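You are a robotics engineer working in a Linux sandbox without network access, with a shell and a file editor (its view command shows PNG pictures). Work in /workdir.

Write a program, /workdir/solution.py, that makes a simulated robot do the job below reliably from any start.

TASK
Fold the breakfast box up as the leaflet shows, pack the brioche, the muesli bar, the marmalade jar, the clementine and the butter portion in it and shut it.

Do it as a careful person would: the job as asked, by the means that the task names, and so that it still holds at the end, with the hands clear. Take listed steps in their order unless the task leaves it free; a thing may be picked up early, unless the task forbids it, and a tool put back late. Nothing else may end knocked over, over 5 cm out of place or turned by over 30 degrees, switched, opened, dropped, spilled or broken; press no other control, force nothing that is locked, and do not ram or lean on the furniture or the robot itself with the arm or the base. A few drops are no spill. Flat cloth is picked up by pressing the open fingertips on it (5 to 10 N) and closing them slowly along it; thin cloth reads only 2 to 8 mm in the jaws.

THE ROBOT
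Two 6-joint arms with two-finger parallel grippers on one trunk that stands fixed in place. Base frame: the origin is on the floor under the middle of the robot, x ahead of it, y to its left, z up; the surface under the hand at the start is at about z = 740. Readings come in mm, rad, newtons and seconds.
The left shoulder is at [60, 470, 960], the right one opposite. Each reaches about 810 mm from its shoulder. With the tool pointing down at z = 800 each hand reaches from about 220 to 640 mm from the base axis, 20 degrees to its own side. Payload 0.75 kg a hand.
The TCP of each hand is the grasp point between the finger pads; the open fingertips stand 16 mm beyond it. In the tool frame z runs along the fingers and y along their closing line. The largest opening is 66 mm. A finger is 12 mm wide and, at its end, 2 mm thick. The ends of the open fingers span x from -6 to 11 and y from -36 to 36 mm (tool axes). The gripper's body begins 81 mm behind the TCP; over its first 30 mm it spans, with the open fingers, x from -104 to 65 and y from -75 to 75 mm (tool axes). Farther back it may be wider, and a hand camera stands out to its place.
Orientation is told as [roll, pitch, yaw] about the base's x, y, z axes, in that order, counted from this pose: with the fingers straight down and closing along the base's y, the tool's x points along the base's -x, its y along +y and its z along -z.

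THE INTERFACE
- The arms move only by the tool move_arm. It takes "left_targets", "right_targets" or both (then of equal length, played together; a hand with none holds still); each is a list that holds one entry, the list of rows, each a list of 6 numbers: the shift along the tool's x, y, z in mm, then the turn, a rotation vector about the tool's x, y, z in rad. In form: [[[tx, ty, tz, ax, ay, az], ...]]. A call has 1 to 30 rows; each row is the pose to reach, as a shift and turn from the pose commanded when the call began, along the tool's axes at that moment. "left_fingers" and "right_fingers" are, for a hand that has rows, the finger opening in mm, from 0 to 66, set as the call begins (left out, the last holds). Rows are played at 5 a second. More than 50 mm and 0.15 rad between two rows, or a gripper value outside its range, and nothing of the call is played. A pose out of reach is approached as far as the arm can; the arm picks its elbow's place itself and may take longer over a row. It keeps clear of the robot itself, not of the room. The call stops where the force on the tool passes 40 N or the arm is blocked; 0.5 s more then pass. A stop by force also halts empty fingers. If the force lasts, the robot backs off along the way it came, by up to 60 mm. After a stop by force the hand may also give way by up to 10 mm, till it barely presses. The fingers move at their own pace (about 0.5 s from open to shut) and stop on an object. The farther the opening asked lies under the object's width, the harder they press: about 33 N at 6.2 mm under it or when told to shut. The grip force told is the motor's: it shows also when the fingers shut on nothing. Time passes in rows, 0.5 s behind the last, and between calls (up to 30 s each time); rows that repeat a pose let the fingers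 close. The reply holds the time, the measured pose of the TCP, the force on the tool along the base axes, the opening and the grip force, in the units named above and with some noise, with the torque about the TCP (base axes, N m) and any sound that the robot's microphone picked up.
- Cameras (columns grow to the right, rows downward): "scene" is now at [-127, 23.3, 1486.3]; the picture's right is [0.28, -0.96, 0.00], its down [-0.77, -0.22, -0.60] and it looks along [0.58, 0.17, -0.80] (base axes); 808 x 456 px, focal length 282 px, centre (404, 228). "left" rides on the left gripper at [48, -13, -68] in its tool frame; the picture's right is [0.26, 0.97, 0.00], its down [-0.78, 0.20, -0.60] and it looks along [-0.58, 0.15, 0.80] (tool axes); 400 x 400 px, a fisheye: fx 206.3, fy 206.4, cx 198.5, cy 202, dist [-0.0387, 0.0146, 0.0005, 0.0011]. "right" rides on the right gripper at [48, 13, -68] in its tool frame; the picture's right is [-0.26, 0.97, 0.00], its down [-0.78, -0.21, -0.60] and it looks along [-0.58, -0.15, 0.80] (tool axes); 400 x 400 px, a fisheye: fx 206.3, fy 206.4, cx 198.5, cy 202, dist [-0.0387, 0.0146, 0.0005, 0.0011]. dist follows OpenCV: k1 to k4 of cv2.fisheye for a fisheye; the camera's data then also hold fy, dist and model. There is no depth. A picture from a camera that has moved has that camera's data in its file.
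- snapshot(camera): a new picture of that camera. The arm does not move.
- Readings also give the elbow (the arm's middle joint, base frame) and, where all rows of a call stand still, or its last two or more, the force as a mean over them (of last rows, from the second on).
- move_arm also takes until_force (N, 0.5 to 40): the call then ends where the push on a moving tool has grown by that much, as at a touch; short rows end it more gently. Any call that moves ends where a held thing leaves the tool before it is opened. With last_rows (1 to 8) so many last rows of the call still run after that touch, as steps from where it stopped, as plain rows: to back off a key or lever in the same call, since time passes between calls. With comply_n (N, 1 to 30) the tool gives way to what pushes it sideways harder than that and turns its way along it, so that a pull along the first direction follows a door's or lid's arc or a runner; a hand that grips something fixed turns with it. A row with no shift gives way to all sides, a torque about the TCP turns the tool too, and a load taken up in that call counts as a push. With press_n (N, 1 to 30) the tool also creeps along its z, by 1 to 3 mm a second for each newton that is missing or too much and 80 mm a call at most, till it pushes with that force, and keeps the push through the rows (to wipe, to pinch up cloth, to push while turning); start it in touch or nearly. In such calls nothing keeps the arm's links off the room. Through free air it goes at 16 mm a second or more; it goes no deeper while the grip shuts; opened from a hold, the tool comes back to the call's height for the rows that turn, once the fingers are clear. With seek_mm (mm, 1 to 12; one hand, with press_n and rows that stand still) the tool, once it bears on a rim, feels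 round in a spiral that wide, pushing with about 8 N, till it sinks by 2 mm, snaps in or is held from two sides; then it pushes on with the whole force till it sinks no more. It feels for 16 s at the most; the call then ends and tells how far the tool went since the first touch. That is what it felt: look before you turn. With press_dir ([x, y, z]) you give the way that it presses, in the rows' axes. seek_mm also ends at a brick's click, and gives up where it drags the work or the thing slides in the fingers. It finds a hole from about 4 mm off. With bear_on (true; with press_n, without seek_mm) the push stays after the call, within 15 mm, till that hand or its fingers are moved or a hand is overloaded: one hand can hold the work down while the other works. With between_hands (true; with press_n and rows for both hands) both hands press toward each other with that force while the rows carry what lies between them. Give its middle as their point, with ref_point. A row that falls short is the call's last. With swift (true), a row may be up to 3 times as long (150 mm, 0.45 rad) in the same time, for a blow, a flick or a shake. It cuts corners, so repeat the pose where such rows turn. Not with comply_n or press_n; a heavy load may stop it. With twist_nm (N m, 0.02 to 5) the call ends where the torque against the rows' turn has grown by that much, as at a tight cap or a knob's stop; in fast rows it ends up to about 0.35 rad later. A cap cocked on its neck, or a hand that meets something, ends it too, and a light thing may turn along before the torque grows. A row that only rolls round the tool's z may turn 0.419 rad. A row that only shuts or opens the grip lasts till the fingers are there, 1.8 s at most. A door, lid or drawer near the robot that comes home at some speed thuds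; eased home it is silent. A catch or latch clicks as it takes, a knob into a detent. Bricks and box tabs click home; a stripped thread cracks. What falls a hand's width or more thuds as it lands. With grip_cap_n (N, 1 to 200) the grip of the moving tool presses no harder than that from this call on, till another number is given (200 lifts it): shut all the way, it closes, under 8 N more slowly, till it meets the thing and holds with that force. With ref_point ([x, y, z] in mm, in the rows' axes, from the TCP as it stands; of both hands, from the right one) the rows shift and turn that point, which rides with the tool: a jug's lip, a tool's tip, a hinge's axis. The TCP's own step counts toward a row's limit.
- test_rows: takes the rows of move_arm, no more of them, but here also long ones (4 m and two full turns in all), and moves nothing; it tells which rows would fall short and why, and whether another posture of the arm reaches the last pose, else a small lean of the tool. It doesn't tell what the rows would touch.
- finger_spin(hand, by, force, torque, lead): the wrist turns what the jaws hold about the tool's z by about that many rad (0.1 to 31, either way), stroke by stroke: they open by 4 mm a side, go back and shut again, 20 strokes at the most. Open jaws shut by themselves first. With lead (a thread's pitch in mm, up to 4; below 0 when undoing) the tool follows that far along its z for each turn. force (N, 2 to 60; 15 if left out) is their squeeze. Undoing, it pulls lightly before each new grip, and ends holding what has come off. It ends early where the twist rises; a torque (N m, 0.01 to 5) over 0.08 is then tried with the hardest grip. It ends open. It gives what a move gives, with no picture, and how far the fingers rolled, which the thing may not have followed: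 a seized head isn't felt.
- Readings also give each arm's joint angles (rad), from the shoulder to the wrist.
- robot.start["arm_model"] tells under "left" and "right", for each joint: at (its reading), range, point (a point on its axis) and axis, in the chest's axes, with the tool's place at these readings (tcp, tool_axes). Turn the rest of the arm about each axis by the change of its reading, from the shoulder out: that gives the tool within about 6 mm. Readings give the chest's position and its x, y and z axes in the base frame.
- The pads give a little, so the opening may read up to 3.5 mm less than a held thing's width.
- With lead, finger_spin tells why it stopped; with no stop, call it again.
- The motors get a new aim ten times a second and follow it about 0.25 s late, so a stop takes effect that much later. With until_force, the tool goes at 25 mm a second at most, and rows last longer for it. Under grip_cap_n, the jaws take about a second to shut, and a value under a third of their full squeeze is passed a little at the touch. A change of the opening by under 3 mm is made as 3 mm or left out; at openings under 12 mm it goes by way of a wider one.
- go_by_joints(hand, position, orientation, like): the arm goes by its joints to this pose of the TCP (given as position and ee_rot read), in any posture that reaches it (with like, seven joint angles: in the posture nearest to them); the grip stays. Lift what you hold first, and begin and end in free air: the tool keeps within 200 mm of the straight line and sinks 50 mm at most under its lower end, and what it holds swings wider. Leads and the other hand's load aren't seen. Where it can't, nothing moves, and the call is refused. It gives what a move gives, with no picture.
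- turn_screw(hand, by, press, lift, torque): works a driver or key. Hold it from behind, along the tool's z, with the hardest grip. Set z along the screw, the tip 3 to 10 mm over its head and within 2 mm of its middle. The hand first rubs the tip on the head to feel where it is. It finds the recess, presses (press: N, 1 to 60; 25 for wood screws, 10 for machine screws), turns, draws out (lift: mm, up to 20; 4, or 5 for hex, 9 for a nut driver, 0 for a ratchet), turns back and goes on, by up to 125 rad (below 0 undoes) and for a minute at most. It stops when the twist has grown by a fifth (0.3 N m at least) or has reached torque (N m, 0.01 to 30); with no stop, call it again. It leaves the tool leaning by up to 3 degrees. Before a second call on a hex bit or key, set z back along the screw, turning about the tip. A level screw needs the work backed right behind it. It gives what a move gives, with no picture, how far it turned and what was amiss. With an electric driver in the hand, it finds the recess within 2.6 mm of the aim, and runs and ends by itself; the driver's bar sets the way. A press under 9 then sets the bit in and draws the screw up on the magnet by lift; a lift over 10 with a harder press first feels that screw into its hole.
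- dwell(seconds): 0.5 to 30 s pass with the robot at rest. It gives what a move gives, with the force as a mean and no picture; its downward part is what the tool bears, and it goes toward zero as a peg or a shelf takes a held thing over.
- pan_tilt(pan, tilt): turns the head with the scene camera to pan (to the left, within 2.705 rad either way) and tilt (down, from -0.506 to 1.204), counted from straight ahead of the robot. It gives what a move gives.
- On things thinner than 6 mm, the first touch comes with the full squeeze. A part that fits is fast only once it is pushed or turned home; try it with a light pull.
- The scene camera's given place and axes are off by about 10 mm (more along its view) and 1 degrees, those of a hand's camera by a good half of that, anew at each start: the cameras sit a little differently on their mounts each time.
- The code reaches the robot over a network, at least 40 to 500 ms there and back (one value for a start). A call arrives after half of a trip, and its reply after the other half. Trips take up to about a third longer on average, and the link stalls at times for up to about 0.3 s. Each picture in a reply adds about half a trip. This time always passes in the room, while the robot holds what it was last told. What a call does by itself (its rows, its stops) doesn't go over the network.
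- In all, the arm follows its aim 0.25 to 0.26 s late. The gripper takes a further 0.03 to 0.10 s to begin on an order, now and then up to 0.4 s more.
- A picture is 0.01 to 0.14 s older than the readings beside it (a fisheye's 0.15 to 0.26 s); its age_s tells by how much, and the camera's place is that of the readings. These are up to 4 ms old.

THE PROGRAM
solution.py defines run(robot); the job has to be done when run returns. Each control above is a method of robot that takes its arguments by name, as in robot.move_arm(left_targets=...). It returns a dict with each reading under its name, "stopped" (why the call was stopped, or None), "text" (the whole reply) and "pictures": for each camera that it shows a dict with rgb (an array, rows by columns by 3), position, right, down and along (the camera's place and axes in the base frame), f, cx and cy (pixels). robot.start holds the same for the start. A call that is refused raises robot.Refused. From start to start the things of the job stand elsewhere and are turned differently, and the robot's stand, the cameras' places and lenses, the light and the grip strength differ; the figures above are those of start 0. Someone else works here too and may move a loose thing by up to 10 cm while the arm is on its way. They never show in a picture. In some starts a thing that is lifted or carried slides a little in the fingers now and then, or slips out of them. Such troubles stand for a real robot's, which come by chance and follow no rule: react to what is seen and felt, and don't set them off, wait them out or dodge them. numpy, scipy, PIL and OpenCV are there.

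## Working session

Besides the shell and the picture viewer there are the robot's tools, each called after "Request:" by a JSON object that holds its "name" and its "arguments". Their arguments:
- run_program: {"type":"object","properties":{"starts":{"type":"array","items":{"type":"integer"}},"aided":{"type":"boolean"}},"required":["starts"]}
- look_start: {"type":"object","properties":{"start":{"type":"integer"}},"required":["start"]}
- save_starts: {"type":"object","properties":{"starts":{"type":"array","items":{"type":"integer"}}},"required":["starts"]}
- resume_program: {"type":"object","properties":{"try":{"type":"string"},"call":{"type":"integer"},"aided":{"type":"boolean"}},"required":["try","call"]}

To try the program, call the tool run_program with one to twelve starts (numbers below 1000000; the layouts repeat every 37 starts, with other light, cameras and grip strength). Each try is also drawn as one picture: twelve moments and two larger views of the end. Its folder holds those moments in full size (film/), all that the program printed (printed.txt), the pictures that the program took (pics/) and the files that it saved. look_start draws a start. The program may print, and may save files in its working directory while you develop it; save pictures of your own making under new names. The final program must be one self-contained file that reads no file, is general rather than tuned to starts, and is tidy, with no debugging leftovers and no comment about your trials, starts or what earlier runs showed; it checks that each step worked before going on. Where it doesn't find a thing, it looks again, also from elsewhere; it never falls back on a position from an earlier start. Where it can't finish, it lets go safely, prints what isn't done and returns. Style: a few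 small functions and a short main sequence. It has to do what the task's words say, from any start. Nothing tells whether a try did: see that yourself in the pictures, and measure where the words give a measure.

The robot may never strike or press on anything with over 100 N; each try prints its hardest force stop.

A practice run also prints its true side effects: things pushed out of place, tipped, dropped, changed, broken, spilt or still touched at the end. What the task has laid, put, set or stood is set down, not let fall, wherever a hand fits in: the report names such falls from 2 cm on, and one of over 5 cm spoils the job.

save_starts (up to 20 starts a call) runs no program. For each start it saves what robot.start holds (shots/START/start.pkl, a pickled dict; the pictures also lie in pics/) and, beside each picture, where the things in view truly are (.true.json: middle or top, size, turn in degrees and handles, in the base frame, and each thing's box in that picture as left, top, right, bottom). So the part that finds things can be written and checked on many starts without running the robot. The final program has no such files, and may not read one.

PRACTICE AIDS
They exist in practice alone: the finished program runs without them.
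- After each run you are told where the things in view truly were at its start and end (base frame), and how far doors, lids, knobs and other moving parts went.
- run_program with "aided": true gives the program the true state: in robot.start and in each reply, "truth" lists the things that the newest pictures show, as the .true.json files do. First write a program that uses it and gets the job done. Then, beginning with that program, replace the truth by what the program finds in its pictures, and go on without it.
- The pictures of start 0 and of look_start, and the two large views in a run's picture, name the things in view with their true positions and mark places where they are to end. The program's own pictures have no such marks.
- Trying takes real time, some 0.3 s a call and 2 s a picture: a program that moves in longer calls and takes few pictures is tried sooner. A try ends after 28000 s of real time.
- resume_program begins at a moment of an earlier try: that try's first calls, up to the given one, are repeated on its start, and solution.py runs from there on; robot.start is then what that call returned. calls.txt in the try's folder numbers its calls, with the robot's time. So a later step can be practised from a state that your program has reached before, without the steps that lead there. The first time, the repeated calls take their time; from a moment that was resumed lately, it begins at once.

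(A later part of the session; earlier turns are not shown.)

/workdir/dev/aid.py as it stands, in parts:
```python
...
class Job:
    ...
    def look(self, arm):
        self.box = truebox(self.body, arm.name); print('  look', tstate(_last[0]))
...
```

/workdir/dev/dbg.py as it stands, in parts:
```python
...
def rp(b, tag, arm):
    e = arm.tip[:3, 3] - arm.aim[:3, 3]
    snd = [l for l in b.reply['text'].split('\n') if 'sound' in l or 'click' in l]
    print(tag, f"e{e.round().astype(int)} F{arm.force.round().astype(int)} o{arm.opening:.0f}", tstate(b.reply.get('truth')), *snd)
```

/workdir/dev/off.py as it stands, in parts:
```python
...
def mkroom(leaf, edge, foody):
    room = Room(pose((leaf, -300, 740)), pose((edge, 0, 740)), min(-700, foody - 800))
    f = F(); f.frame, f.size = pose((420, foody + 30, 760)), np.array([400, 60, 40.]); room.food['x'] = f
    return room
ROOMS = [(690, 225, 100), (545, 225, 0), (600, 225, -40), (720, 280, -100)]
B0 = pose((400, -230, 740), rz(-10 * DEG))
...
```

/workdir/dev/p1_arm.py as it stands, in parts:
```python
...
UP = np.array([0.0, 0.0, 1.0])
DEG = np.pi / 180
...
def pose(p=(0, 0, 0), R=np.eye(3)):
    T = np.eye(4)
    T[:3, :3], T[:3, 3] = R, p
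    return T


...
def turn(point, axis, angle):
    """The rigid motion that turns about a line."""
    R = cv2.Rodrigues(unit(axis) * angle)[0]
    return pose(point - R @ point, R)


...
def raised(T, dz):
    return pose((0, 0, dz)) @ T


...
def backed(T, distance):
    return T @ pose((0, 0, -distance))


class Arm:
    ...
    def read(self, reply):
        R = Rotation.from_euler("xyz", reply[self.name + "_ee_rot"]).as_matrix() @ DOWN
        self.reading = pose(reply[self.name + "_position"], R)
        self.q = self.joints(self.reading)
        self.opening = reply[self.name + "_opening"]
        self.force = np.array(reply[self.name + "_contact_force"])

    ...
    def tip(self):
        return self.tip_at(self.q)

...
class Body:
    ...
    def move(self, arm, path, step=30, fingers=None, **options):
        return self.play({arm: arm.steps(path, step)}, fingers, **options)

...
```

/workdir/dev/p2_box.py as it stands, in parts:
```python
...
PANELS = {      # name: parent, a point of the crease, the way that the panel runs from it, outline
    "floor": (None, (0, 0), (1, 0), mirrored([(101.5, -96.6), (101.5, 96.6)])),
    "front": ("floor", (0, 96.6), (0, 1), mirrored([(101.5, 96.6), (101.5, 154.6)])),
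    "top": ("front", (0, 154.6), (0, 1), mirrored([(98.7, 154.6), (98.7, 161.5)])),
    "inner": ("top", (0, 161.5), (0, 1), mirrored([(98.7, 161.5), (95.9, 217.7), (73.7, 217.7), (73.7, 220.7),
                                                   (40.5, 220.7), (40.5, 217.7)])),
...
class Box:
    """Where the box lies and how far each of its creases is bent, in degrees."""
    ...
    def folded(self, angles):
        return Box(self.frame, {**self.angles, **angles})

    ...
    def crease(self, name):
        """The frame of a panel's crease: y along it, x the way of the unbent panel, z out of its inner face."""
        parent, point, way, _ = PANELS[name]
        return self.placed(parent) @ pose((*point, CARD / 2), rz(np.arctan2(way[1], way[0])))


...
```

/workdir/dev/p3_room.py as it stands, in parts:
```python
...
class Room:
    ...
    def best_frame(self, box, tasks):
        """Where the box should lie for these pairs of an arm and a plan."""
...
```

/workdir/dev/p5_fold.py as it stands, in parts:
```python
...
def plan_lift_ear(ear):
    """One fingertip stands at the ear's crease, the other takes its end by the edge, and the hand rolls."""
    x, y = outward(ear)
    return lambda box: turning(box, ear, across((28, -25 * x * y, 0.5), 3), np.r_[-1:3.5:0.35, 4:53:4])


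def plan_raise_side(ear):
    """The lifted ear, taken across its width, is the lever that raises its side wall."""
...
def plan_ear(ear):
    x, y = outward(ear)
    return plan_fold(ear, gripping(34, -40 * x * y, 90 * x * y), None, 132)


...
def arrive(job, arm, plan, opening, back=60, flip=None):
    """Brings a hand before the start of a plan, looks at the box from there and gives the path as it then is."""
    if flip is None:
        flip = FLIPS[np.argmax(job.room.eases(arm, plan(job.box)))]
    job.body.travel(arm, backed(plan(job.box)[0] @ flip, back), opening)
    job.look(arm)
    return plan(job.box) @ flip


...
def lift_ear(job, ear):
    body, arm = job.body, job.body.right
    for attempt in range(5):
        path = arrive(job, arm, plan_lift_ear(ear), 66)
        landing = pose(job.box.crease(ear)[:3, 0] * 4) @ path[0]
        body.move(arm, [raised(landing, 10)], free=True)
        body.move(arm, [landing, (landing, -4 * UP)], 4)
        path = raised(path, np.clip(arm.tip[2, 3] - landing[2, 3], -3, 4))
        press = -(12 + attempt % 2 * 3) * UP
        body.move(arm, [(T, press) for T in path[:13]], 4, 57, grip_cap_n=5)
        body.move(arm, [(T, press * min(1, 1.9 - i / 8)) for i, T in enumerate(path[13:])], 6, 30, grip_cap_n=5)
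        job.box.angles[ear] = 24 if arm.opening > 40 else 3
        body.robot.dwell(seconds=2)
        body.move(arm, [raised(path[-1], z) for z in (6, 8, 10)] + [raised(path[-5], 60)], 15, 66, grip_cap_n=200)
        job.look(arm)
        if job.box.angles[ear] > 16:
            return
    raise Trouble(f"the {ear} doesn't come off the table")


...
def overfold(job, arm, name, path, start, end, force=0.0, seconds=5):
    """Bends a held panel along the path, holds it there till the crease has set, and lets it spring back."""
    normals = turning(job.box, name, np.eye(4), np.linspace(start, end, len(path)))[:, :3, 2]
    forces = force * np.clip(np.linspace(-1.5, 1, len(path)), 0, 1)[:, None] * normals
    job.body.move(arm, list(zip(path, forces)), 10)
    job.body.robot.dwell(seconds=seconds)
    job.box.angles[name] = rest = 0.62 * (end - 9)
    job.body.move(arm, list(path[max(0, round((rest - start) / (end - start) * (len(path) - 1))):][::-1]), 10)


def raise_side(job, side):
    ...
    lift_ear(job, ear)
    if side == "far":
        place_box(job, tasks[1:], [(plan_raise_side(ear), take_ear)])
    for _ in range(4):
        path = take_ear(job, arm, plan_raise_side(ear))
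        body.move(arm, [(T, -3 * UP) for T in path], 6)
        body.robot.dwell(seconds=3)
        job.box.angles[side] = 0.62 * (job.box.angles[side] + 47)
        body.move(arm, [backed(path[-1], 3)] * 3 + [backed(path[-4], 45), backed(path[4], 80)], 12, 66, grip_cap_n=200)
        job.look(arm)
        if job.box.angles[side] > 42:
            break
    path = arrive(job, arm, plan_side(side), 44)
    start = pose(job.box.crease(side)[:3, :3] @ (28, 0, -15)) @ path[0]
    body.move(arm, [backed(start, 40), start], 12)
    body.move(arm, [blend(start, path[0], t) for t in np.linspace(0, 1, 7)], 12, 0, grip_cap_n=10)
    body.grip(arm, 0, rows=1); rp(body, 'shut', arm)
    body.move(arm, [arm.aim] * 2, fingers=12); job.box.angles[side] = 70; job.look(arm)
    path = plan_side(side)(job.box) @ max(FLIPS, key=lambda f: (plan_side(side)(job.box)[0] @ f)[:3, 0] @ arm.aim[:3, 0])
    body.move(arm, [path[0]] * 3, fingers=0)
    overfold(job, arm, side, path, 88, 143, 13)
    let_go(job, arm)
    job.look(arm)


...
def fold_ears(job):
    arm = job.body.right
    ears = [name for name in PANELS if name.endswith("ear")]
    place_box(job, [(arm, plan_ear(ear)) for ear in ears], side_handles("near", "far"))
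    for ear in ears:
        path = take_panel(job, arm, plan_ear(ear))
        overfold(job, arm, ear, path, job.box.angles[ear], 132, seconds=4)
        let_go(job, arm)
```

```bash
cd /workdir; cat dev/dbg.py dev/aid.py dev/e37.py dev/off.py dev/f1.py
```

```text
# ---- debugging aids
import pickle, json
np.set_printoptions(suppress=True, precision=1, linewidth=200)
SHORT = {'left side':'far','right side':'near','left front ear':'farFE','right front ear':'nearFE','left back ear':'farBE','right back ear':'nearBE','front wall':'front','wall top':'top','inner wall':'inner','back wall':'back','lid':'lid','left lid wing':'farW','right lid wing':'nearW','lid flap':'flap'}
def tbox(truth):
    t = [t for t in truth if t['name'] == 'breakfast box'][0]
    B = pose((t['centre'][0], t['centre'][1], 740), rz((t['yaw'] - 180) * DEG))
    H = {SHORT[x['name'][14:]]: x for x in truth if x['name'][14:] in SHORT}
    P = [((0, 0), t['centre'])] + [(FLAT[k], x['centre']) for k, x in H.items() if k in FLAT and x['centre'][2] < 746]
    if len(P) > 2:
        f = lambda d: np.r_[np.concatenate([(apply(B @ pose((d[0], d[1], 0), rz(d[2] * DEG)), (*p, 0)) - c)[:2] for p, c in P]), d[2]]
        d = least_squares(f, np.zeros(3), loss='cauchy').x
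        B = B @ pose((d[0], d[1], 0), rz(d[2] * DEG))
    return B
FLAT = dict(far=(130.5, 0), near=(-130.5, 0), front=(0, 125.6), back=(0, -125.6), lid=(0, -246.1), flap=(0, -362.7))
def tang(b, k): return ([t['now'] for t in b.reply['truth'] if SHORT.get(t['name'][14:]) == k] + [np.nan])[0]
_seen = {}
def tstate(truth):
    o = ''
    for t in truth or []:
        n = t['name'][14:]
        if t['name'] == 'breakfast box': o += f"box{[int(c) for c in t['centre']]} {(t['yaw'])%360-180:.0f} t{t['tilt']} "
        if n in SHORT and abs(t['now'] - _seen.get(n, 0)) > 1.5: _seen[n] = t['now']; o += f"{SHORT[n]}={t['now']:.0f} "
    return o
def say(b, tag, arm, B):
    r = b.reply; x = [l for l in r['text'].split('\n') if not l.startswith(('left_', 'right_', 'chest', 'head', 'time_s', 'left joints', 'right joints', 'stops so'))]
    print(f"{tag:8s} tip{apply(inv(B), arm.tip[:3, 3])} aim{apply(inv(B), arm.aim[:3, 3])} F{(B[:3,:3].T @ arm.force).round(0)} o{arm.opening} g{r[arm.name + '_finger_force']} | {tstate(r.get('truth'))}", *x)
def felt(a):
    e = a.joints(a.told) - a.q - a.lead(a.goal); w = 1 / np.array([3, 20, 10, 4, 4, 4])
    A = np.array([a.strain_for(a.q, f) for f in np.eye(3)]).T
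    return np.linalg.lstsq(A * w[:, None], e * w, rcond=None)[0]
OFFS = {12: ([-33.8, -2.0, -6.0, 65.3, 43.7, -36.2], [-6.7, -14.1, 17.2, 44.0, -31.2, -35.6]), 26: ([11.8,12.7,-10.5,-54.2,12.2,-47.0], [-7.0,1.6,-10.9,19.2,18.9,-8.0])}
def setup(robot, n):
    b = Body(robot); b.left.offsets, b.right.offsets = np.array(OFFS[n]) / 1000
    return b, b.left, b.right
_play = Body.play
def _play2(self, *a, **k):
    ok = _play(self, *a, **k)
    if not ok: print('  !!', *[l[:160] for l in self.reply['text'].split('\n') if 'reach' in l or 'stopped' in l])
    return ok
Body.play = _play2
LONG = dict(farFE='far front ear', nearFE='near front ear', farBE='far back ear', nearBE='near back ear', farW='far wing', nearW='near wing')
_ang = {}; _last = [None]
def truebox(b, look=None):
    tr = b.robot.snapshot(camera=look)['truth'] if look else b.reply['truth']
    _last[0] = tr
    for t in tr:
        k = SHORT.get(t['name'][14:])
        if k: _ang[LONG.get(k, k)] = t['now']
    return Box(tbox(tr), {**dict.fromkeys(PANELS, 0.0), **_ang})
def rp(b, tag, arm):
    e = arm.tip[:3, 3] - arm.aim[:3, 3]
    snd = [l for l in b.reply['text'].split('\n') if 'sound' in l or 'click' in l]
    print(tag, f"e{e.round().astype(int)} F{arm.force.round().astype(int)} o{arm.opening:.0f}", tstate(b.reply.get('truth')), *snd)

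import time
class Job:
    def __init__(self, robot, n, angles=None):
        self.body, L, R = setup(robot, n)
        _ang.update(angles or {})
        self.room = Room(pose(({26: 690, 12: 600}[n], -200, 740)), pose((225, 0, 740)), -720)
        self.box = truebox(self.body, 'scene')
        class F: pass
        f = F(); f.frame, f.size = pose((420, FOODY + 30, 760)), np.array([400, 60, 40.]); self.room.food['x'] = f
    def look(self, arm):
        self.box = truebox(self.body, arm.name); print('  look', tstate(_last[0]))
_best = Room.best_frame
def _best2(self, box, tasks):
    t = time.time(); F = _best(self, box, tasks); B = Box(F, box.angles)
    print('frame', F[:2, 3].round(), round(np.arctan2(F[1, 0], F[0, 0]) / DEG), 'foot %.1f' % self.footing(box, F[None])[0], [float(round(self.ease(a, p(B)), 1)) for a, p in tasks], '%.0fs' % (time.time() - t))
    return F
Room.best_frame = _best2
FOODY = 0
def run(robot):
    job = Job(robot, 26); b = job.body
    b.retire(b.left)
    raise_side(job, 'far'); raise_side(job, 'near'); fold_ears(job); job.look(b.right)
import sys
exec(open('solution.py').read())
s = pickle.load(open('shots/26/start.pkl', 'rb')); L, R = Arm('left', s), Arm('right', s)
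class F: pass
def mkroom(leaf, edge, foody):
    room = Room(pose((leaf, -300, 740)), pose((edge, 0, 740)), min(-700, foody - 800))
    f = F(); f.frame, f.size = pose((420, foody + 30, 760)), np.array([400, 60, 40.]); room.food['x'] = f
    return room
ROOMS = [(690, 225, 100), (545, 225, 0), (600, 225, -40), (720, 280, -100)]
B0 = pose((400, -230, 740), rz(-10 * DEG))
exec(open(sys.argv[1]).read()) if len(sys.argv) > 1 else exec(sys.stdin.read())
def lift_ear(b, name):
    R = b.right
    box = truebox(b, 'scene'); H = box.crease(name)
    y = apply(inv(H) @ box.frame, (126.5 * np.sign(PANELS[name][1][0]), 0, 0))[1]
    def at(x, z, lean, a=0, f=None): return H @ bent(a) @ across((x, y, z), lean, 0, f or flip)
    flip = R.easiest((1, -1), lambda f: [at(30, 0, 3, a, f) for a in (0, 25, 50)])
    print(name, flip, [float(round(R.slack(at(30, 0, 3, a)), 2)) for a in (0, 25, 50)])
    b.swing(R, at(31, 70, 4), 66); b.picture('right')
    b.move(R, [at(31, 10, 4)], free=True, grip_cap_n=200)
    b.move(R, [at(31, 0.5, 4), (at(30, 0.5, 4), -4 * UP)], step=4)
    dz = apply(inv(H), R.tip[:3, 3])[2] - 0.7; H = raised(H, dz); print('dz', round(dz, 1))
    b.move(R, [(at(27, 0.5, 2.5), -12 * UP)], step=4)
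    b.move(R, [(at(27, 0.5, l), -12 * UP) for l in np.linspace(2.5, 0, 9)], step=4, fingers=30, grip_cap_n=5); rp(b, 'pinch', R)
    b.move(R, [(at(28, 0.5, 3, a), -np.interp(a, (25, 50), (12, 4)) * UP) for a in range(4, 53, 4)], step=4); rp(b, 'roll', R)
    b.robot.dwell(seconds=2)
    b.move(R, [raised(R.aim, 6), raised(R.aim, 8), raised(R.aim, 10), at(30, 50, 3, 45), at(30, 90, 0)], step=15, fingers=66, grip_cap_n=200, free=True); rp(b, 'off', R)
def side(b, name, ear):
    R = b.right
    box = truebox(b); H = box.crease(name)
    p = apply(inv(H) @ box.placed(ear), (130.85 * np.sign(PANELS[ear][1][0]), (93.2 + 32) * np.sign(PANELS[ear][1][1]), 1.5))
    def at(x, y, z, lean=0, a=0, f=None): return H @ bent(a) @ across((x, y, z), lean, 0, f or flip)
    flip = R.easiest((1, -1), lambda f: [at(*p, 0, a, f) for a in (0, 30, 58)])
    print(name, p, flip, [float(round(R.slack(at(*p, 0, a)), 2)) for a in (0, 30, 58)])
    x, y = p[:2]; z = 6
    b.swing(R, at(x, y, 80), 66); b.move(R, [at(x, y, z)], step=10, free=True)
    b.grip(R, 30, 16, rows=4); rp(b, 'pinch', R)
    b.move(R, [(at(x, y, z, 0, a), -3 * UP) for a in range(2, 59, 4)], step=6); rp(b, 'roll', R)
    b.robot.dwell(seconds=3)
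    b.move(R, [at(x, y, z + 3, 0, 58)] * 3 + [at(x, y, 45, 0, 45), at(x, y * .5, 90)], step=12, fingers=66, grip_cap_n=200, free=True); rp(b, 'off', R)
    y *= .3
    for k in range(4):
        H = truebox(b).crease(name)
        b.move(R, [at(28, y, 70), at(28, y, 6, 4)][k > 0:], step=12, fingers=66, grip_cap_n=10); rp(b, 'back', R)
        for w in (50, 42, 34, 26, 18, 10, 0):
            b.move(R, [at(w / 2 - 1, y, 3, 3)] * 2, step=8, fingers=w)
            if R.opening > w + 4: break
        rp(b, w, R)
        w = R.opening
        b.move(R, [raised(at(w / 2 - 1, y, 0, 0, a), 4) for a in range(0, 45, 4)], step=8, fingers=max(0, w - 3)); rp(b, 'roll', R)
        b.robot.dwell(seconds=3.5)
        if w < 8: break
    b.move(R, [at(0, y, 5, 0, 5)], step=8)
    b.move(R, [at(0, y, 8, 8), at(0, y, 9, 8), at(10, y, 80, 8)], step=15, fingers=50); rp(b, 'left', R)
def ear(b, name):
    R = b.right
    box = truebox(b, 'scene'); H = box.crease(name); a0 = box.angles[name]
    up = np.sign(H[2, 1])
    def at(a, r=40, f=None): return H @ bent(a) @ pose((34, r * up, 0), rx(-90 * DEG * up) @ rz(((f or flip) - 1) * 90 * DEG) @ DOWN)
    flip = R.easiest((1, -1), lambda f: [at(a, 40, f) for a in range(0, 151, 10)])
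    print(name, flip, [float(round(R.slack(at(a)), 2)) for a in (0, 50, 100, 150)])
    b.swing(R, raised(at(a0, 70), 50), 30); b.picture('right')
    b.move(R, [at(a0, 70), at(a0)], step=10, free=True)
    b.grip(R, 0, 200, rows=1); rp(b, 'grip', R)
    b.move(R, [(at(a), -4 * UP * (a < 60)) for a in np.linspace(a0, 148, 28)], step=10); rp(b, 'roll', R)
    b.robot.dwell(seconds=3)
    b.move(R, [at(a) for a in np.linspace(148, 88, 12)], step=10); rp(b, 'back', R)
    b.move(R, [at(88), at(88), at(88, 70), raised(at(88, 70), 50)], step=15, fingers=24, free=True); rp(b, 'off', R)
def take_side(b, A, name, v, tilt=0):
    box = truebox(b, 'scene'); H = box.crease(name); a = box.angles[name]; s = np.sign(PANELS[name][1][0])
    def at(r, f=None): return H @ bent(a - 90) @ across((0, v * s, r), 0, -tilt * s, f or flip)
    flip = A.easiest((1, -1), lambda f: [at(36, f)]); print('take', name, flip, round(A.slack(at(36)), 2))
    b.swing(A, raised(at(70), 50), 36); b.picture(A.name); b.move(A, [at(70), at(36)], step=10, free=True); b.grip(A, 0, 200, rows=1); rp(b, 'grip', A)
    return inv(truebox(b).frame) @ A.tip
def let_go(b, A, w=30):
    T = A.aim; b.move(A, [T, T, T @ pose((0, 0, -35)), raised(T @ pose((0, 0, -35)), 50)], step=15, fingers=w, free=True, grip_cap_n=200); rp(b, 'let go', A)
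```

```bash
cd /workdir; sed -i 's/name.endswith("ear")/name.endswith(" ear")/' dev/p5_fold.py; ./mk dev/e37.py; python dev/off.py <<'EOF'
ears=[n for n in PANELS if n.endswith(' ear')]
for r in ROOMS:
    room=mkroom(*r)
    box=Box(B0).folded({'far':84,'near':84})
    room.best_frame(box,[(R,plan_ear(e)) for e in ears])
EOF
```

```text
frame [ 395. -240.] -7 foot 1.7 [1.0, 3.9, 2.6, 1.5] 0s
frame [ 365. -260.] 0 foot 1.0 [1.9, 1.9, 1.5, 1.5] 0s
frame [ 395. -300.] 0 foot 1.0 [2.1, 3.6, 1.7, 1.7] 0s
frame [ 410. -340.] 0 foot 0.8 [2.3, 3.6, 2.7, 1.8] 0s
```

Request:
{"name": "resume_program", "arguments": {"try": "023_start26", "call": 28, "aided": true}}

```text
start 26: the program crashed; ended at 153 s after 48 calls; force stops 0; side effects: none; picture: runs/052_start26/film.png
truly, at the start (base frame, mm): breakfast box middle [423.0, -117.0, 741.0], turned 168.0 degrees; brioche middle [413.0, 219.0, 757.0], turned -7.0 degrees; breakfast box inside top [422.0, -119.0, 743.0], turned 168.0 degrees; muesli bar middle [411.0, 337.0, 749.0], turned 127.0 degrees; marmalade jar middle [664.0, 177.0, 760.0], turned 74.0 degrees; clementine middle [554.0, 393.0, 759.0], turned 70.0 degrees; butter portion middle [271.0, 197.0, 748.0], turned 11.0 degrees; breakfast box right side middle [295.0, -90.0, 741.0], turned to 0.0 degrees (shut 90.0, open 0.0); breakfast box right front ear middle [320.0, 30.0, 741.0], turned to -0.0 degrees (shut 90.0, open 0.0); breakfast box right back ear middle [270.0, -210.0, 741.0], turned to 0.0 degrees (shut 90.0, open 0.0); breakfast box front wall middle [449.0, 6.0, 741.0], turned to -0.0 degrees (shut 90.0, open 0.0); breakfast box wall top middle [455.0, 38.0, 741.0], turned to -0.0 degrees (shut 90.0, open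 0.0); breakfast box back wall middle [397.0, -240.0, 741.0], turned to -0.0 degrees (shut 90.0, open 0.0); breakfast box inner wall middle [462.0, 69.0, 741.0], turned to -0.0 degrees (shut 90.0, open 0.0); breakfast box right lid wing middle [254.0, -337.0, 741.0], turned to 0.0 degrees (shut 90.0, open 0.0); breakfast box left side middle [551.0, -144.0, 741.0], turned to 0.0 degrees (shut 90.0, open 0.0)
truly, at the end (base frame, mm): breakfast box middle [431.0, -237.0, 742.0], turned 176.0 degrees; brioche middle [413.0, 219.0, 757.0], turned -7.0 degrees; breakfast box inside top [431.0, -238.0, 743.0], turned 176.0 degrees; muesli bar middle [411.0, 337.0, 749.0], turned 127.0 degrees; marmalade jar middle [664.0, 177.0, 760.0], turned 74.0 degrees; clementine middle [554.0, 393.0, 759.0], turned 70.0 degrees; butter portion middle [271.0, 197.0, 748.0], turned 11.0 degrees; breakfast box left back ear middle [551.0, -369.0, 742.0], turned to 0.4 degrees (shut 90.0, open 0.0); breakfast box left side middle [561.0, -247.0, 742.0], turned to -0.0 degrees (shut 90.0, open 0.0); breakfast box back wall middle [421.0, -362.0, 742.0], turned to 0.0 degrees (shut 90.0, open 0.0); breakfast box left lid wing middle [531.0, -495.0, 742.0], turned to 0.0 degrees (shut 90.0, open 0.0); breakfast box lid middle [412.0, -482.0, 741.0], turned to 0.0 degrees (shut 90.0, open 0.0); breakfast box left front ear middle [570.0, -124.0, 742.0], turned to 0.0 degrees (shut 90.0, open 0.0); breakfast box right back ear middle [291.0, -349.0, 742.0], turned to 0.0 degrees (shut 90.0, open 0.0); breakfast box front wall middle [440.0, -111.0, 742.0], turned to -0.0 degrees (shut 90.0, open 0.0); breakfast box right side middle [301.0, -227.0, 742.0], turned to 0.0 degrees (shut 90.0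, open 0.0)
truly, parts that move: breakfast box right side turns from 90 (shut) to 0 (open) degrees: 0 at the start, 0 to 0 on the way, 0 at the end; breakfast box right front ear turns from 90 (shut) to 0 (open) degrees: -0 at the start, -0 to -0 on the way, -0 at the end; breakfast box right back ear turns from 90 (shut) to 0 (open) degrees: 0 at the start, 0 to 0 on the way, 0 at the end; breakfast box front wall turns from 90 (shut) to 0 (open) degrees: -0 at the start, -0 to -0 on the way, -0 at the end; breakfast box wall top turns from 90 (shut) to 0 (open) degrees: -0 at the start, -0 to -0 on the way, -0 at the end; breakfast box back wall turns from 90 (shut) to 0 (open) degrees: -0 at the start, -0 to -0 on the way, 0 at the end; breakfast box inner wall turns from 90 (shut) to 0 (open) degrees: -0 at the start, -0 to -0 on the way, -0 at the end; breakfast box right lid wing turns from 90 (shut) to 0 (open) degrees: 0 at the start, 0 to 0 on the way, 0 at the end
  look box[420, -247, 742] -7 t0 
  look box[421, -246, 742] -7 t0 
  look box[421, -246, 742] -7 t0 
  look box[423, -244, 742] -6 t0 
  look box[423, -244, 742] -6 t0 
  look box[426, -241, 742] -6 t0 
  look box[426, -241, 742] -6 t0 
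  look box[428, -239, 742] -5 t0 
  look box[428, -239, 742] -5 t0 
  look box[431, -237, 742] -4 t0 
Traceback (most recent call last):
  File "solution.py", line 656, in run
    raise_side(job, 'far'); raise_side(job, 'near'); fold_ears(job); job.look(b.right)
    ~~~~~~~~~~^^^^^^^^^^^^
  File "solution.py", line 542, in raise_side
    lift_ear(job, ear)
    ~~~~~~~~^^^^^^^^^^
  File "solution.py", line 511, in lift_ear
    raise Trouble(f"the {ear} doesn't come off the table")
<run_path>.Trouble: the far back ear doesn't come off the table
```

```bash
cd /workdir; sed -n 28,42p runs/052_start26/calls.txt | cut -c1-260; ls runs/052_start26 runs/052_start26/film; cat runs/044_start26/printed.txt | head -30; cat runs/045_start26/printed.txt | head -30
```

```text
28 45.9 s dwell
29 46.1 s snapshot
30 48.2 s move_arm
31 55.0 s move_arm
32 57.5 s move_arm
33 57.8 s snapshot
34 59.0 s move_arm
35 60.6 s move_arm
36 64.1 s move_arm
37 67.5 s move_arm
38 70.2 s dwell
39 72.1 s move_arm
40 72.3 s snapshot
41 77.4 s move_arm
42 77.7 s snapshot
runs/052_start26:
calls.txt
film
film.png
pics
printed.txt
solution.py

runs/052_start26/film:
00_45s.png
01_46s.png
02_61s.png
03_67s.png
04_84s.png
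05_90s.png
06_104s.png
07_110s.png
08_124s.png
09_132s.png
10_150s.png
11_153s.png
near front ear 1 [0.57, 0.23, 0.46]
dz -0.2
pinch e[ 1 -1  1] F[4 6 6] o64 box[419, -248, 742] -7 t0 nearFE=3 
roll e[-1 -5 -7] F[0 2 3] o30 box[418, -247, 742] -7 t0 nearFE=7 
off e[ 2 -2 -2] F[-4 -5  0] o66 box[419, -251, 742] -6 t0 nearFE=7 
near [  29.4 -125.     3.9] -1 [0.39, 0.44, 0.11]
pinch e[ 1 -2 -1] F[0 0 3] o32 box[419, -251, 742] -6 t0 nearFE=5 
roll e[ 1  1 -7] F[-7 -5  3] o30 box[419, -251, 742] -6 t0 nearFE=7 
off e[-1  2 -2] F[ 4  5 -3] o66 box[422, -250, 742] -7 t0 nearFE=7 
back e[ 0 -2  1] F[ 1 -1  2] o66 box[422, -250, 742] -7 t0 nearFE=7 
0 e[0 0 1] F[-3 -4  3] o0 box[422, -250, 742] -7 t0 nearFE=7 
roll e[-1  0  1] F[-6 -4  3] o0 box[422, -250, 742] -7 t0 nearFE=7 
left e[ 1 -1 -1] F[ 1  1 -4] o49 box[423, -250, 742] -7 t0 nearFE=7 
far back ear -1 [0.49, 0.39, 0.16]
dz 2.4
pinch e[-1 -1  0] F[-10  -2  19] o63 box[423, -250, 742] -7 t0 farBE=2 
roll e[ 2 -2  1] F[-6 -3  8] o56 box[425, -251, 742] -6 t0 farBE=51 
off e[0 0 0] F[10  0 -2] o66 box[425, -251, 742] -6 t0 farBE=25 
far [  29.3 -122.2   13.5] -1 [0.49, 0.1, 0.48]
pinch e[ 0  0 -2] F[1 1 4] o52 box[425, -251, 742] -6 t0 farBE=24 
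roll e[-2 -3 -2] F[0 0 9] o52 box[423, -246, 742] -9 t0 farBE=16 far=56 
off e[ 0  0 -1] F[-7 -2  1] o66 box[419, -245, 742] -9 t0 far=28 farBE=20 
back e[0 1 1] F[-8 -3  2] o66 box[419, -245, 742] -9 t0 far=28 farBE=20 
26 e[ 6 -3  9] F[10  2  2] o31 box[412, -244, 741] -9 t0 far=41 farBE=20 
roll e[ 5  3 13] F[-5 -2 19] o31 box[425, -240, 741] -9 t0 far=88 farBE=20 
back e[0 0 0] F[-7 -3  0] o66 box[416, -241, 742] -9 t0 far=49 farBE=20 
0 e[ 1 -1  2] F[10  3  0] o3 box[423, -241, 741] -10 t0 far=81 farBE=20 
roll e[0 0 1] F[ 0 -1  5] o4 box[426, -239, 742] -10 t0 far=126 
left e[-2  0 -2] F[ 0  0 -4] o50 box[422, -242, 742] -9 t0 far=73 farBE=10 
near front ear 1 [0.54, 0.23, 0.44]
dz -0.5
pinch e[ 2 -1  1] F[5 6 8] o62 box[422, -242, 742] -9 t0 nearFE=10 far=73 
roll e[ 2 -1  2] F[-1 -4 17] o56 box[421, -243, 742] -9 t0 nearFE=59 far=73 
off e[1 1 1] F[-4 -6  0] o66 box[420, -244, 742] -9 t0 nearFE=30 far=73 
near [  29.4 -121.    15.9] -1 [0.35, 0.43, 0.08]
pinch e[ 1  0 -1] F[0 0 3] o52 box[420, -244, 742] -9 t0 nearFE=29 far=73 
roll e[-2  4 -2] F[-9 -6  7] o52 box[420, -244, 742] -9 t0 nearFE=22 near=56 far=73 
off e[-1  1 -1] F[ 5  6 -2] o66 box[423, -243, 742] -10 t0 nearFE=24 near=29 far=73 
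back e[-1  0  0] F[1 1 3] o66 box[423, -243, 742] -10 t0 near=29 nearFE=24 far=73 
34 e[-3  3  3] F[-6 -3 10] o38 box[429, -243, 741] -10 t0 near=33 nearFE=24 far=72 
roll e[6 3 7] F[-1 -2 12] o38 box[429, -243, 741] -10 t0 near=79 nearFE=24 far=72 
back e[-1  0  0] F[ 4  5 -6] o66 box[432, -244, 742] -11 t0 near=44 nearFE=24 far=72 
  !! stopped in row 2 (right hand): the held thing left the tool; the commanded pose is now the measured one
0 e[-1  2  1] F[-3 -4  2] o3 box[430, -242, 742] -10 t0 near=81 nearFE=24 far=72 
roll e[1 1 2] F[-5 -3  4] o3 box[428, -242, 743] -10 t1 near=127 nearFE=7 front=-4 top=2 inner=1 far=72 
left e[-1  0  0] F[ 0  0 -4] o50 box[429, -244, 742] -10 t0 near=73 nearFE=14 top=1 inner=1 far=72 
near front ear 1 [0.65, 0.66, 0.6, 0.53]
grip e[1 2 2] F[-4 -5  4] o2 box[429, -244, 742] -10 t0 nearFE=13 top=1 near=73 inner=1 far=72 
roll e[ 3 -1  3] F[3 3 3] o2 box[428, -243, 741] -10 t0 nearFE=147 near=75 top=1 inner=1 far=72 
back e[2 1 3] F[-3 -5  4] o2 box[428, -243, 741] -10 t0 nearFE=88 near=73 top=1 inner=1 far=72 
off e[0 1 0] F[ 0  2 -5] o24 box[428, -243, 742] -10 t0 nearFE=84 near=73 top=1 inner=1 far=72 
far front ear -1 [-0.11, -0.1, -0.07, -0.02]
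  !! right hand out of reach, approached as far as the arm can: row 10 (row 10: joint 2 at its end (1 is at the shoulder); short by 10.0 mm and 0.0 rad)
grip e[3 1 8] F[-1  0  0] o0 box[428, -243, 742] -10 t0 far=72 top=1 inner=1 nearFE=84 farBE=10 near=73 
  !! right hand out of reach, approached as far as the arm can: row 3 (row 3: joint 2 at its end (1 is at the shoulder); short by 4.0 mm and 0.017 rad)
roll e[0 0 0] F[-4 -2  1] o0 box[428, -243, 742] -10 t0 far=72 top=1 inner=1 nearFE=84 near=73 farBE=10 
back e[-1  0 -2] F[4 1 0] o0 box[428, -243, 742] -10 t0 far=72 top=1 inner=1 nearFE=84 farBE=10 near=73 
off e[0 2 6] F[-1 -1 -2] o24 box[428, -243, 742] -10 t0 far=72 top=1 inner=1 nearFE=84 farBE=10 near=73 
far back ear -1 [0.4, 0.47, 0.46, 0.38]
```

```bash
cd /workdir; python - <<'EOF'
s=open('dev/p5_fold.py').read()
s=s.replace("""np.r_[-1:3.5:0.35, 4:53:4])""","""range(0, 53, 4))""")
old=s[s.index("        landing = pose(job.box"):s.index("        job.box.angles[ear] = 24")]
new='''        crease = job.box.crease(ear)
        landing = pose(crease[:3, 0] * 3) @ path[0]
        body.move(arm, [raised(landing, 10)], free=True)
        body.move(arm, [landing, (landing, -4 * UP)], 4)
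        path = raised(path, np.clip(arm.tip[2, 3] - landing[2, 3], -3, 4))
        press = -(13 + attempt % 2 * 3) * UP
        rocking = [pose(-crease[:3, 0]) @ turn(path[0, :3, 3], crease[:3, 1], -a * DEG) @ path[0] for a in np.linspace(0.5, 3, 9)]
        body.move(arm, [(rocking[0], press)], 4)
        body.move(arm, [(T, press) for T in rocking], 4, 30, grip_cap_n=5); rp(body, 'pinch', arm)
        body.move(arm, [(T, press * min(1, 1.6 - i / 10)) for i, T in enumerate(path[1:])], 4); rp(body, 'roll', arm)
'''
s=s.replace(old,new)
open('dev/p5_fold.py','w').write(s)
EOF
./mk dev/e37.py
```

```text
(no output)
```

Request:
{"name": "resume_program", "arguments": {"try": "023_start26", "call": 28, "aided": true}}

```text
start 26: the program crashed; ended at 236 s after 74 calls; force stops 0; side effects: none; picture: runs/053_start26/film.png
truly, at the start (base frame, mm): breakfast box middle [423.0, -117.0, 741.0], turned 168.0 degrees; brioche middle [413.0, 219.0, 757.0], turned -7.0 degrees; breakfast box inside top [422.0, -119.0, 743.0], turned 168.0 degrees; muesli bar middle [411.0, 337.0, 749.0], turned 127.0 degrees; marmalade jar middle [664.0, 177.0, 760.0], turned 74.0 degrees; clementine middle [554.0, 393.0, 759.0], turned 70.0 degrees; butter portion middle [271.0, 197.0, 748.0], turned 11.0 degrees; breakfast box right side middle [295.0, -90.0, 741.0], turned to 0.0 degrees (shut 90.0, open 0.0); breakfast box right front ear middle [320.0, 30.0, 741.0], turned to -0.0 degrees (shut 90.0, open 0.0); breakfast box right back ear middle [270.0, -210.0, 741.0], turned to 0.0 degrees (shut 90.0, open 0.0); breakfast box front wall middle [449.0, 6.0, 741.0], turned to -0.0 degrees (shut 90.0, open 0.0); breakfast box wall top middle [455.0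, 38.0, 741.0], turned to -0.0 degrees (shut 90.0, open 0.0); breakfast box back wall middle [397.0, -240.0, 741.0], turned to -0.0 degrees (shut 90.0, open 0.0); breakfast box inner wall middle [462.0, 69.0, 741.0], turned to -0.0 degrees (shut 90.0, open 0.0); breakfast box right lid wing middle [254.0, -337.0, 741.0], turned to 0.0 degrees (shut 90.0, open 0.0); breakfast box left side middle [551.0, -144.0, 741.0], turned to 0.0 degrees (shut 90.0, open 0.0)
truly, at the end (base frame, mm): breakfast box middle [341.0, -252.0, 742.0], turned 161.0 degrees; brioche middle [413.0, 219.0, 757.0], turned -7.0 degrees; breakfast box inside top [340.0, -254.0, 743.0], turned 161.0 degrees; muesli bar middle [411.0, 337.0, 749.0], turned 127.0 degrees; marmalade jar middle [664.0, 177.0, 760.0], turned 74.0 degrees; clementine middle [554.0, 393.0, 759.0], turned 70.0 degrees; butter portion middle [271.0, 197.0, 748.0], turned 11.0 degrees; breakfast box left side middle [459.0, -294.0, 758.0], turned to 35.3 degrees (shut 90.0, open 0.0); breakfast box left back ear middle [412.0, -405.0, 768.0], turned to 24.1 degrees (shut 90.0, open 0.0); breakfast box left front ear middle [499.0, -178.0, 758.0], turned to 0.1 degrees (shut 90.0, open 0.0); breakfast box back wall middle [299.0, -371.0, 742.0], turned to -0.0 degrees (shut 90.0, open 0.0); breakfast box front wall middle [382.0, -133.0, 742.0], turned to 0.0 degrees (shut 90.0, open 0.0); breakfast box wall top middle [393.0, -103.0, 742.0], turned to 0.1 degrees (shut 90.0, open 0.0); breakfast box left lid wing middle [371.0, -528.0, 742.0], turned to 0.2 degrees (shut 90.0, open 0.0); breakfast box inner wall middle [404.0, -73.0, 742.0], turned to -0.1 degrees (shut 90.0, open 0.0); breakfast box lid middle [259.0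, -484.0, 741.0], turned to 0.0 degrees (shut 90.0, open 0.0)
truly, parts that move: breakfast box right side turns from 90 (shut) to 0 (open) degrees: 0 at the start, -0.3 to 0.2 on the way, 0.2 at the end; breakfast box right front ear turns from 90 (shut) to 0 (open) degrees: -0 at the start, -0 to -0 on the way, -0 at the end; breakfast box right back ear turns from 90 (shut) to 0 (open) degrees: 0 at the start, 0 to 0.1 on the way, 0.1 at the end; breakfast box front wall turns from 90 (shut) to 0 (open) degrees: -0 at the start, -0 to 0.4 on the way, 0 at the end; breakfast box wall top turns from 90 (shut) to 0 (open) degrees: -0 at the start, -0 to 0.1 on the way, 0.1 at the end; breakfast box back wall turns from 90 (shut) to 0 (open) degrees: -0 at the start, -5.6 to 0.1 on the way, -0 at the end; breakfast box inner wall turns from 90 (shut) to 0 (open) degrees: -0 at the start, -0.1 to -0 on the way, -0.1 at the end; breakfast box right lid wing turns from 90 (shut) to 0 (open) degrees: 0 at the start, 0 to 0 on the way, 0 at the end
by 8.0 mm and 0.017 rad)
  look box[341, -252, 742] -19 t0 
frame [ 365. -260.] -21 foot 0.4 [-0.0, 1.6, 1.9, -1.2] 0s
  !! right hand out of reach, approached as far as the arm can: row 23 (row 23: joint 2, 5 at its end (1 is at the shoulder); short by 22.0 mm and 0.07 rad)
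  look box[341, -252, 742] -19 t0 
  !! right hand out of reach, approached as far as the arm can: row 4 (row 4: joint 2 at its end (1 is at the shoulder); short by 10.0 mm and 0.035 rad)
  !! right hand out of reach, approached as far as the arm can: row 3 (row 3: joint 2 at its end (1 is at the shoulder); short by 7.0 mm and 0.017 rad)
  !! right hand out of reach, approached as far as the arm can: row 21 (row 21: joint 2, 5 at its end (1 is at the shoulder); short by 23.0 mm and 0.07 rad)
  look box[341, -252, 742] -19 t0 
  !! right hand out of reach, approached as far as the arm can: row 4 (row 4: joint 2 at its end (1 is at the shoulder); short by 10.0 mm and 0.035 rad)
  !! right hand out of reach, approached as far as the arm can: row 3 (row 3: joint 2, 5 at its end (1 is at the shoulder); short by 6.0 mm and 0.017 rad)
  !! right hand out of reach, approached as far as the arm can: row 21 (row 21: joint 2, 5 at its end (1 is at the shoulder); short by 10.0 mm and 0.035 rad)
  look box[341, -252, 742] -19 t0 
  !! right hand out of reach, approached as far as the arm can: row 2 (row 2: joint 2, 5 at its end (1 is at the shoulder); short by 9.0 mm and 0.017 rad)
  !! right hand out of reach, approached as far as the arm can: row 3 (row 3: joint 2, 5 at its end (1 is at the shoulder); short by 5.0 mm and 0.017 rad)
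Traceback (most recent call last):
  File "solution.py", line 659, in run
    raise_side(job, 'far'); raise_side(job, 'near'); fold_ears(job); job.look(b.right)
                            ~~~~~~~~~~^^^^^^^^^^^^^
  File "solution.py", line 544, in raise_side
    place_box(job, tasks, side_handles("far"))
    ~~~~~~~~~^^^^^^^^^^^^^^^^^^^^^^^^^^^^^^^^^
  File "solution.py", line 487, in place_box
    hand = take(job, arm, plan, FLIPS[np.argmax(eases[best])])[0]
           ~~~~^^^^^^^^^^^^^^^^^^^^^^^^^^^^^^^^^^^^^^^^^^^^^^^
  File "solution.py", line 468, in take_panel
    raise Trouble("the fingers find no card")
<run_path>.Trouble: the fingers find no card
```

```bash
cd /workdir; head -32 runs/053_start26/printed.txt | cut -c1-200
```

```text
  look box[420, -247, 742] -7 t0 
pinch e[ 0 -3  1] F[-10  -3  22] o61 box[420, -247, 742] -7 t0 farBE=3 
roll e[ 5 -3  2] F[-12  -4  15] o57 box[421, -249, 742] -6 t0 farBE=52 
  look box[421, -243, 742] -6 t0 farBE=25 
frame [ 425. -280.] -21 foot 1.0 [1.0, 2.1, 1.0] 0s
  look box[421, -243, 742] -6 t0 
  look box[424, -278, 742] -20 t0 
frame [ 424. -278.] -20 foot 1.0 [1.0, 2.1, 1.0] 0s
  look box[424, -278, 742] -20 t0 
  look box[418, -273, 742] -23 t0 farBE=20 far=27 
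  look box[418, -273, 742] -23 t0 
  look box[380, -264, 742] -19 t0 farBE=24 far=44 
  look box[380, -264, 742] -19 t0 
shut e[0 2 0] F[7 3 0] o3 box[373, -262, 741] -19 t0 far=79 
  look box[346, -257, 742] -17 t0 far=48 
  !! stopped in row 22 (right hand): the held thing left the tool; the commanded pose is now the measured one
  look box[288, -242, 742] -16 t0 far=35 
frame [ 365. -260.] -21 foot 0.4 [-0.0, 1.6, 1.9, -1.2] 0s
  look box[288, -242, 742] -16 t0 
  !! right hand out of reach, approached as far as the arm can: row 7 (row 7: joint 2 at its end (1 is at the shoulder); short by 6.0 mm and 0.0 rad)
  !! right hand out of reach, approached as far as the arm can: row 3 (row 3: joint 2 at its end (1 is at the shoulder); short by 8.0 mm and 0.017 rad)
  look box[341, -252, 742] -19 t0 
frame [ 365. -260.] -21 foot 0.4 [-0.0, 1.6, 1.9, -1.2] 0s
  !! right hand out of reach, approached as far as the arm can: row 23 (row 23: joint 2, 5 at its end (1 is at the shoulder); short by 22.0 mm and 0.07 rad)
  look box[341, -252, 742] -19 t0 
  !! right hand out of reach, approached as far as the arm can: row 4 (row 4: joint 2 at its end (1 is at the shoulder); short by 10.0 mm and 0.035 rad)
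  !! right hand out of reach, approached as far as the arm can: row 3 (row 3: joint 2 at its end (1 is at the shoulder); short by 7.0 mm and 0.017 rad)
  !! right hand out of reach, approached as far as the arm can: row 21 (row 21: joint 2, 5 at its end (1 is at the shoulder); short by 23.0 mm and 0.07 rad)
  look box[341, -252, 742] -19 t0 
  !! right hand out of reach, approached as far as the arm can: row 4 (row 4: joint 2 at its end (1 is at the shoulder); short by 10.0 mm and 0.035 rad)
  !! right hand out of reach, approached as far as the arm can: row 3 (row 3: joint 2, 5 at its end (1 is at the shoulder); short by 6.0 mm and 0.017 rad)
  !! right hand out of reach, approached as far as the arm can: row 21 (row 21: joint 2, 5 at its end (1 is at the shoulder); short by 10.0 mm and 0.035 rad)
```

View /workdir/runs/053_start26/film.png

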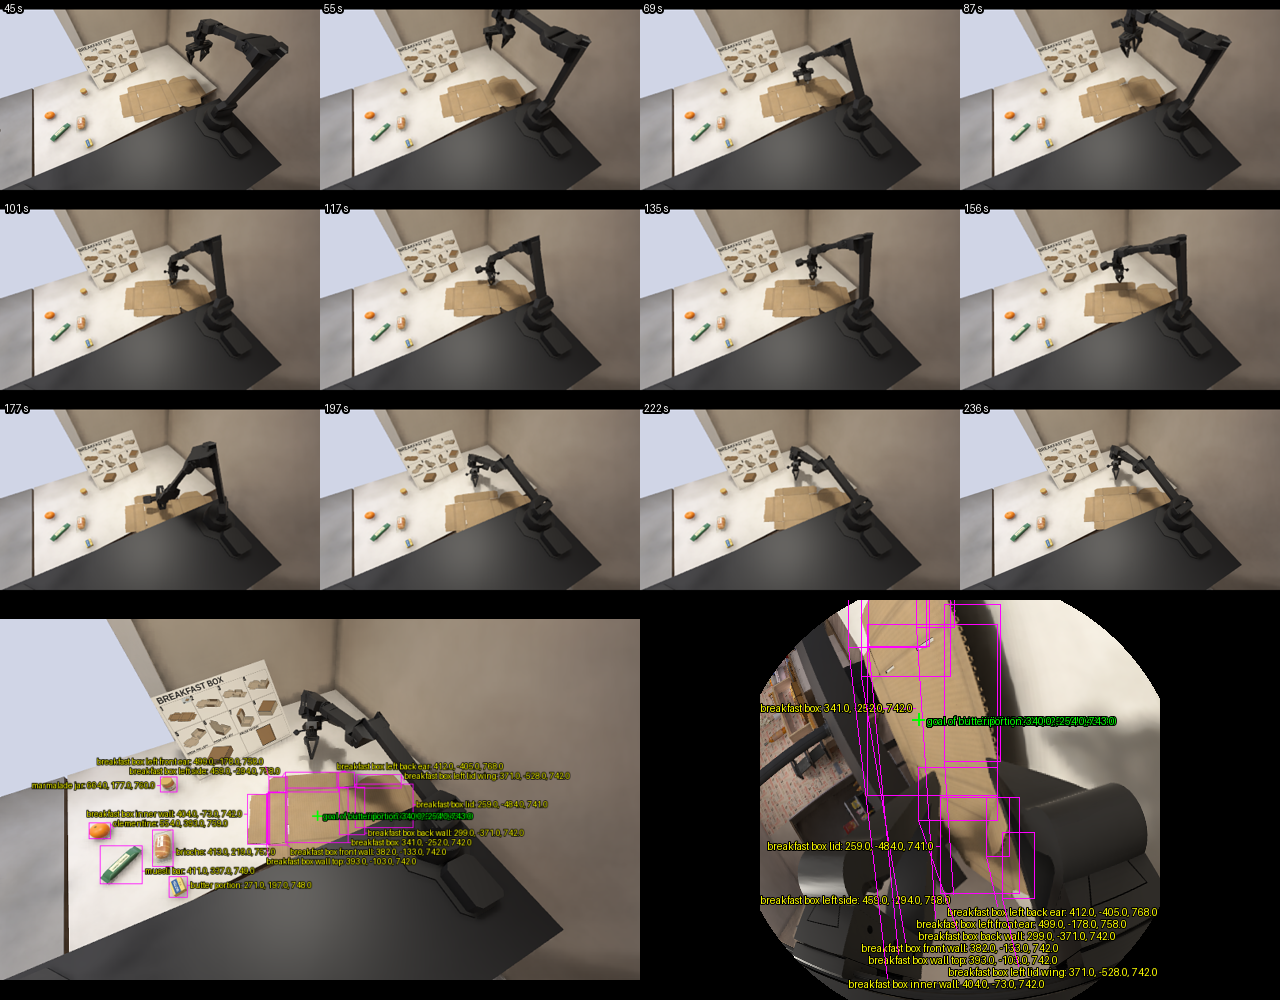

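```bash
cd /workdir; python - <<'EOF'
s=open('dev/p5_fold.py').read()
old=s[s.index("        body.move(arm, [backed(path[-1], 3)] * 3"):s.index("        job.look(arm)\n        if job.box.angles[side] > 42")]
new='''        away = plan_raise_side(ear)(job.box.folded({side: 0}))[-1] @ pose((0, 0, -3))
        away = pose(away[:3, 3] + 2 * UP, path[-1, :3, :3])
        body.move(arm, [away] * 4 + [backed(away, 45), backed(path[4], 80)], 12, 66, grip_cap_n=200)
'''
s=s.replace(old,new)
old=s[s.index("    body.move(arm, [arm.aim] * 2, fingers=12)"):s.index("    overfold(job, arm, side")]
s=s.replace(old,'')
s=s.replace("    job.body.robot.dwell(seconds=seconds)\n","    rp(job.body, 'over', arm); job.body.robot.dwell(seconds=seconds)\n")
open('dev/p5_fold.py','w').write(s)
EOF
./mk dev/e37.py
```

```text
(no output)
```

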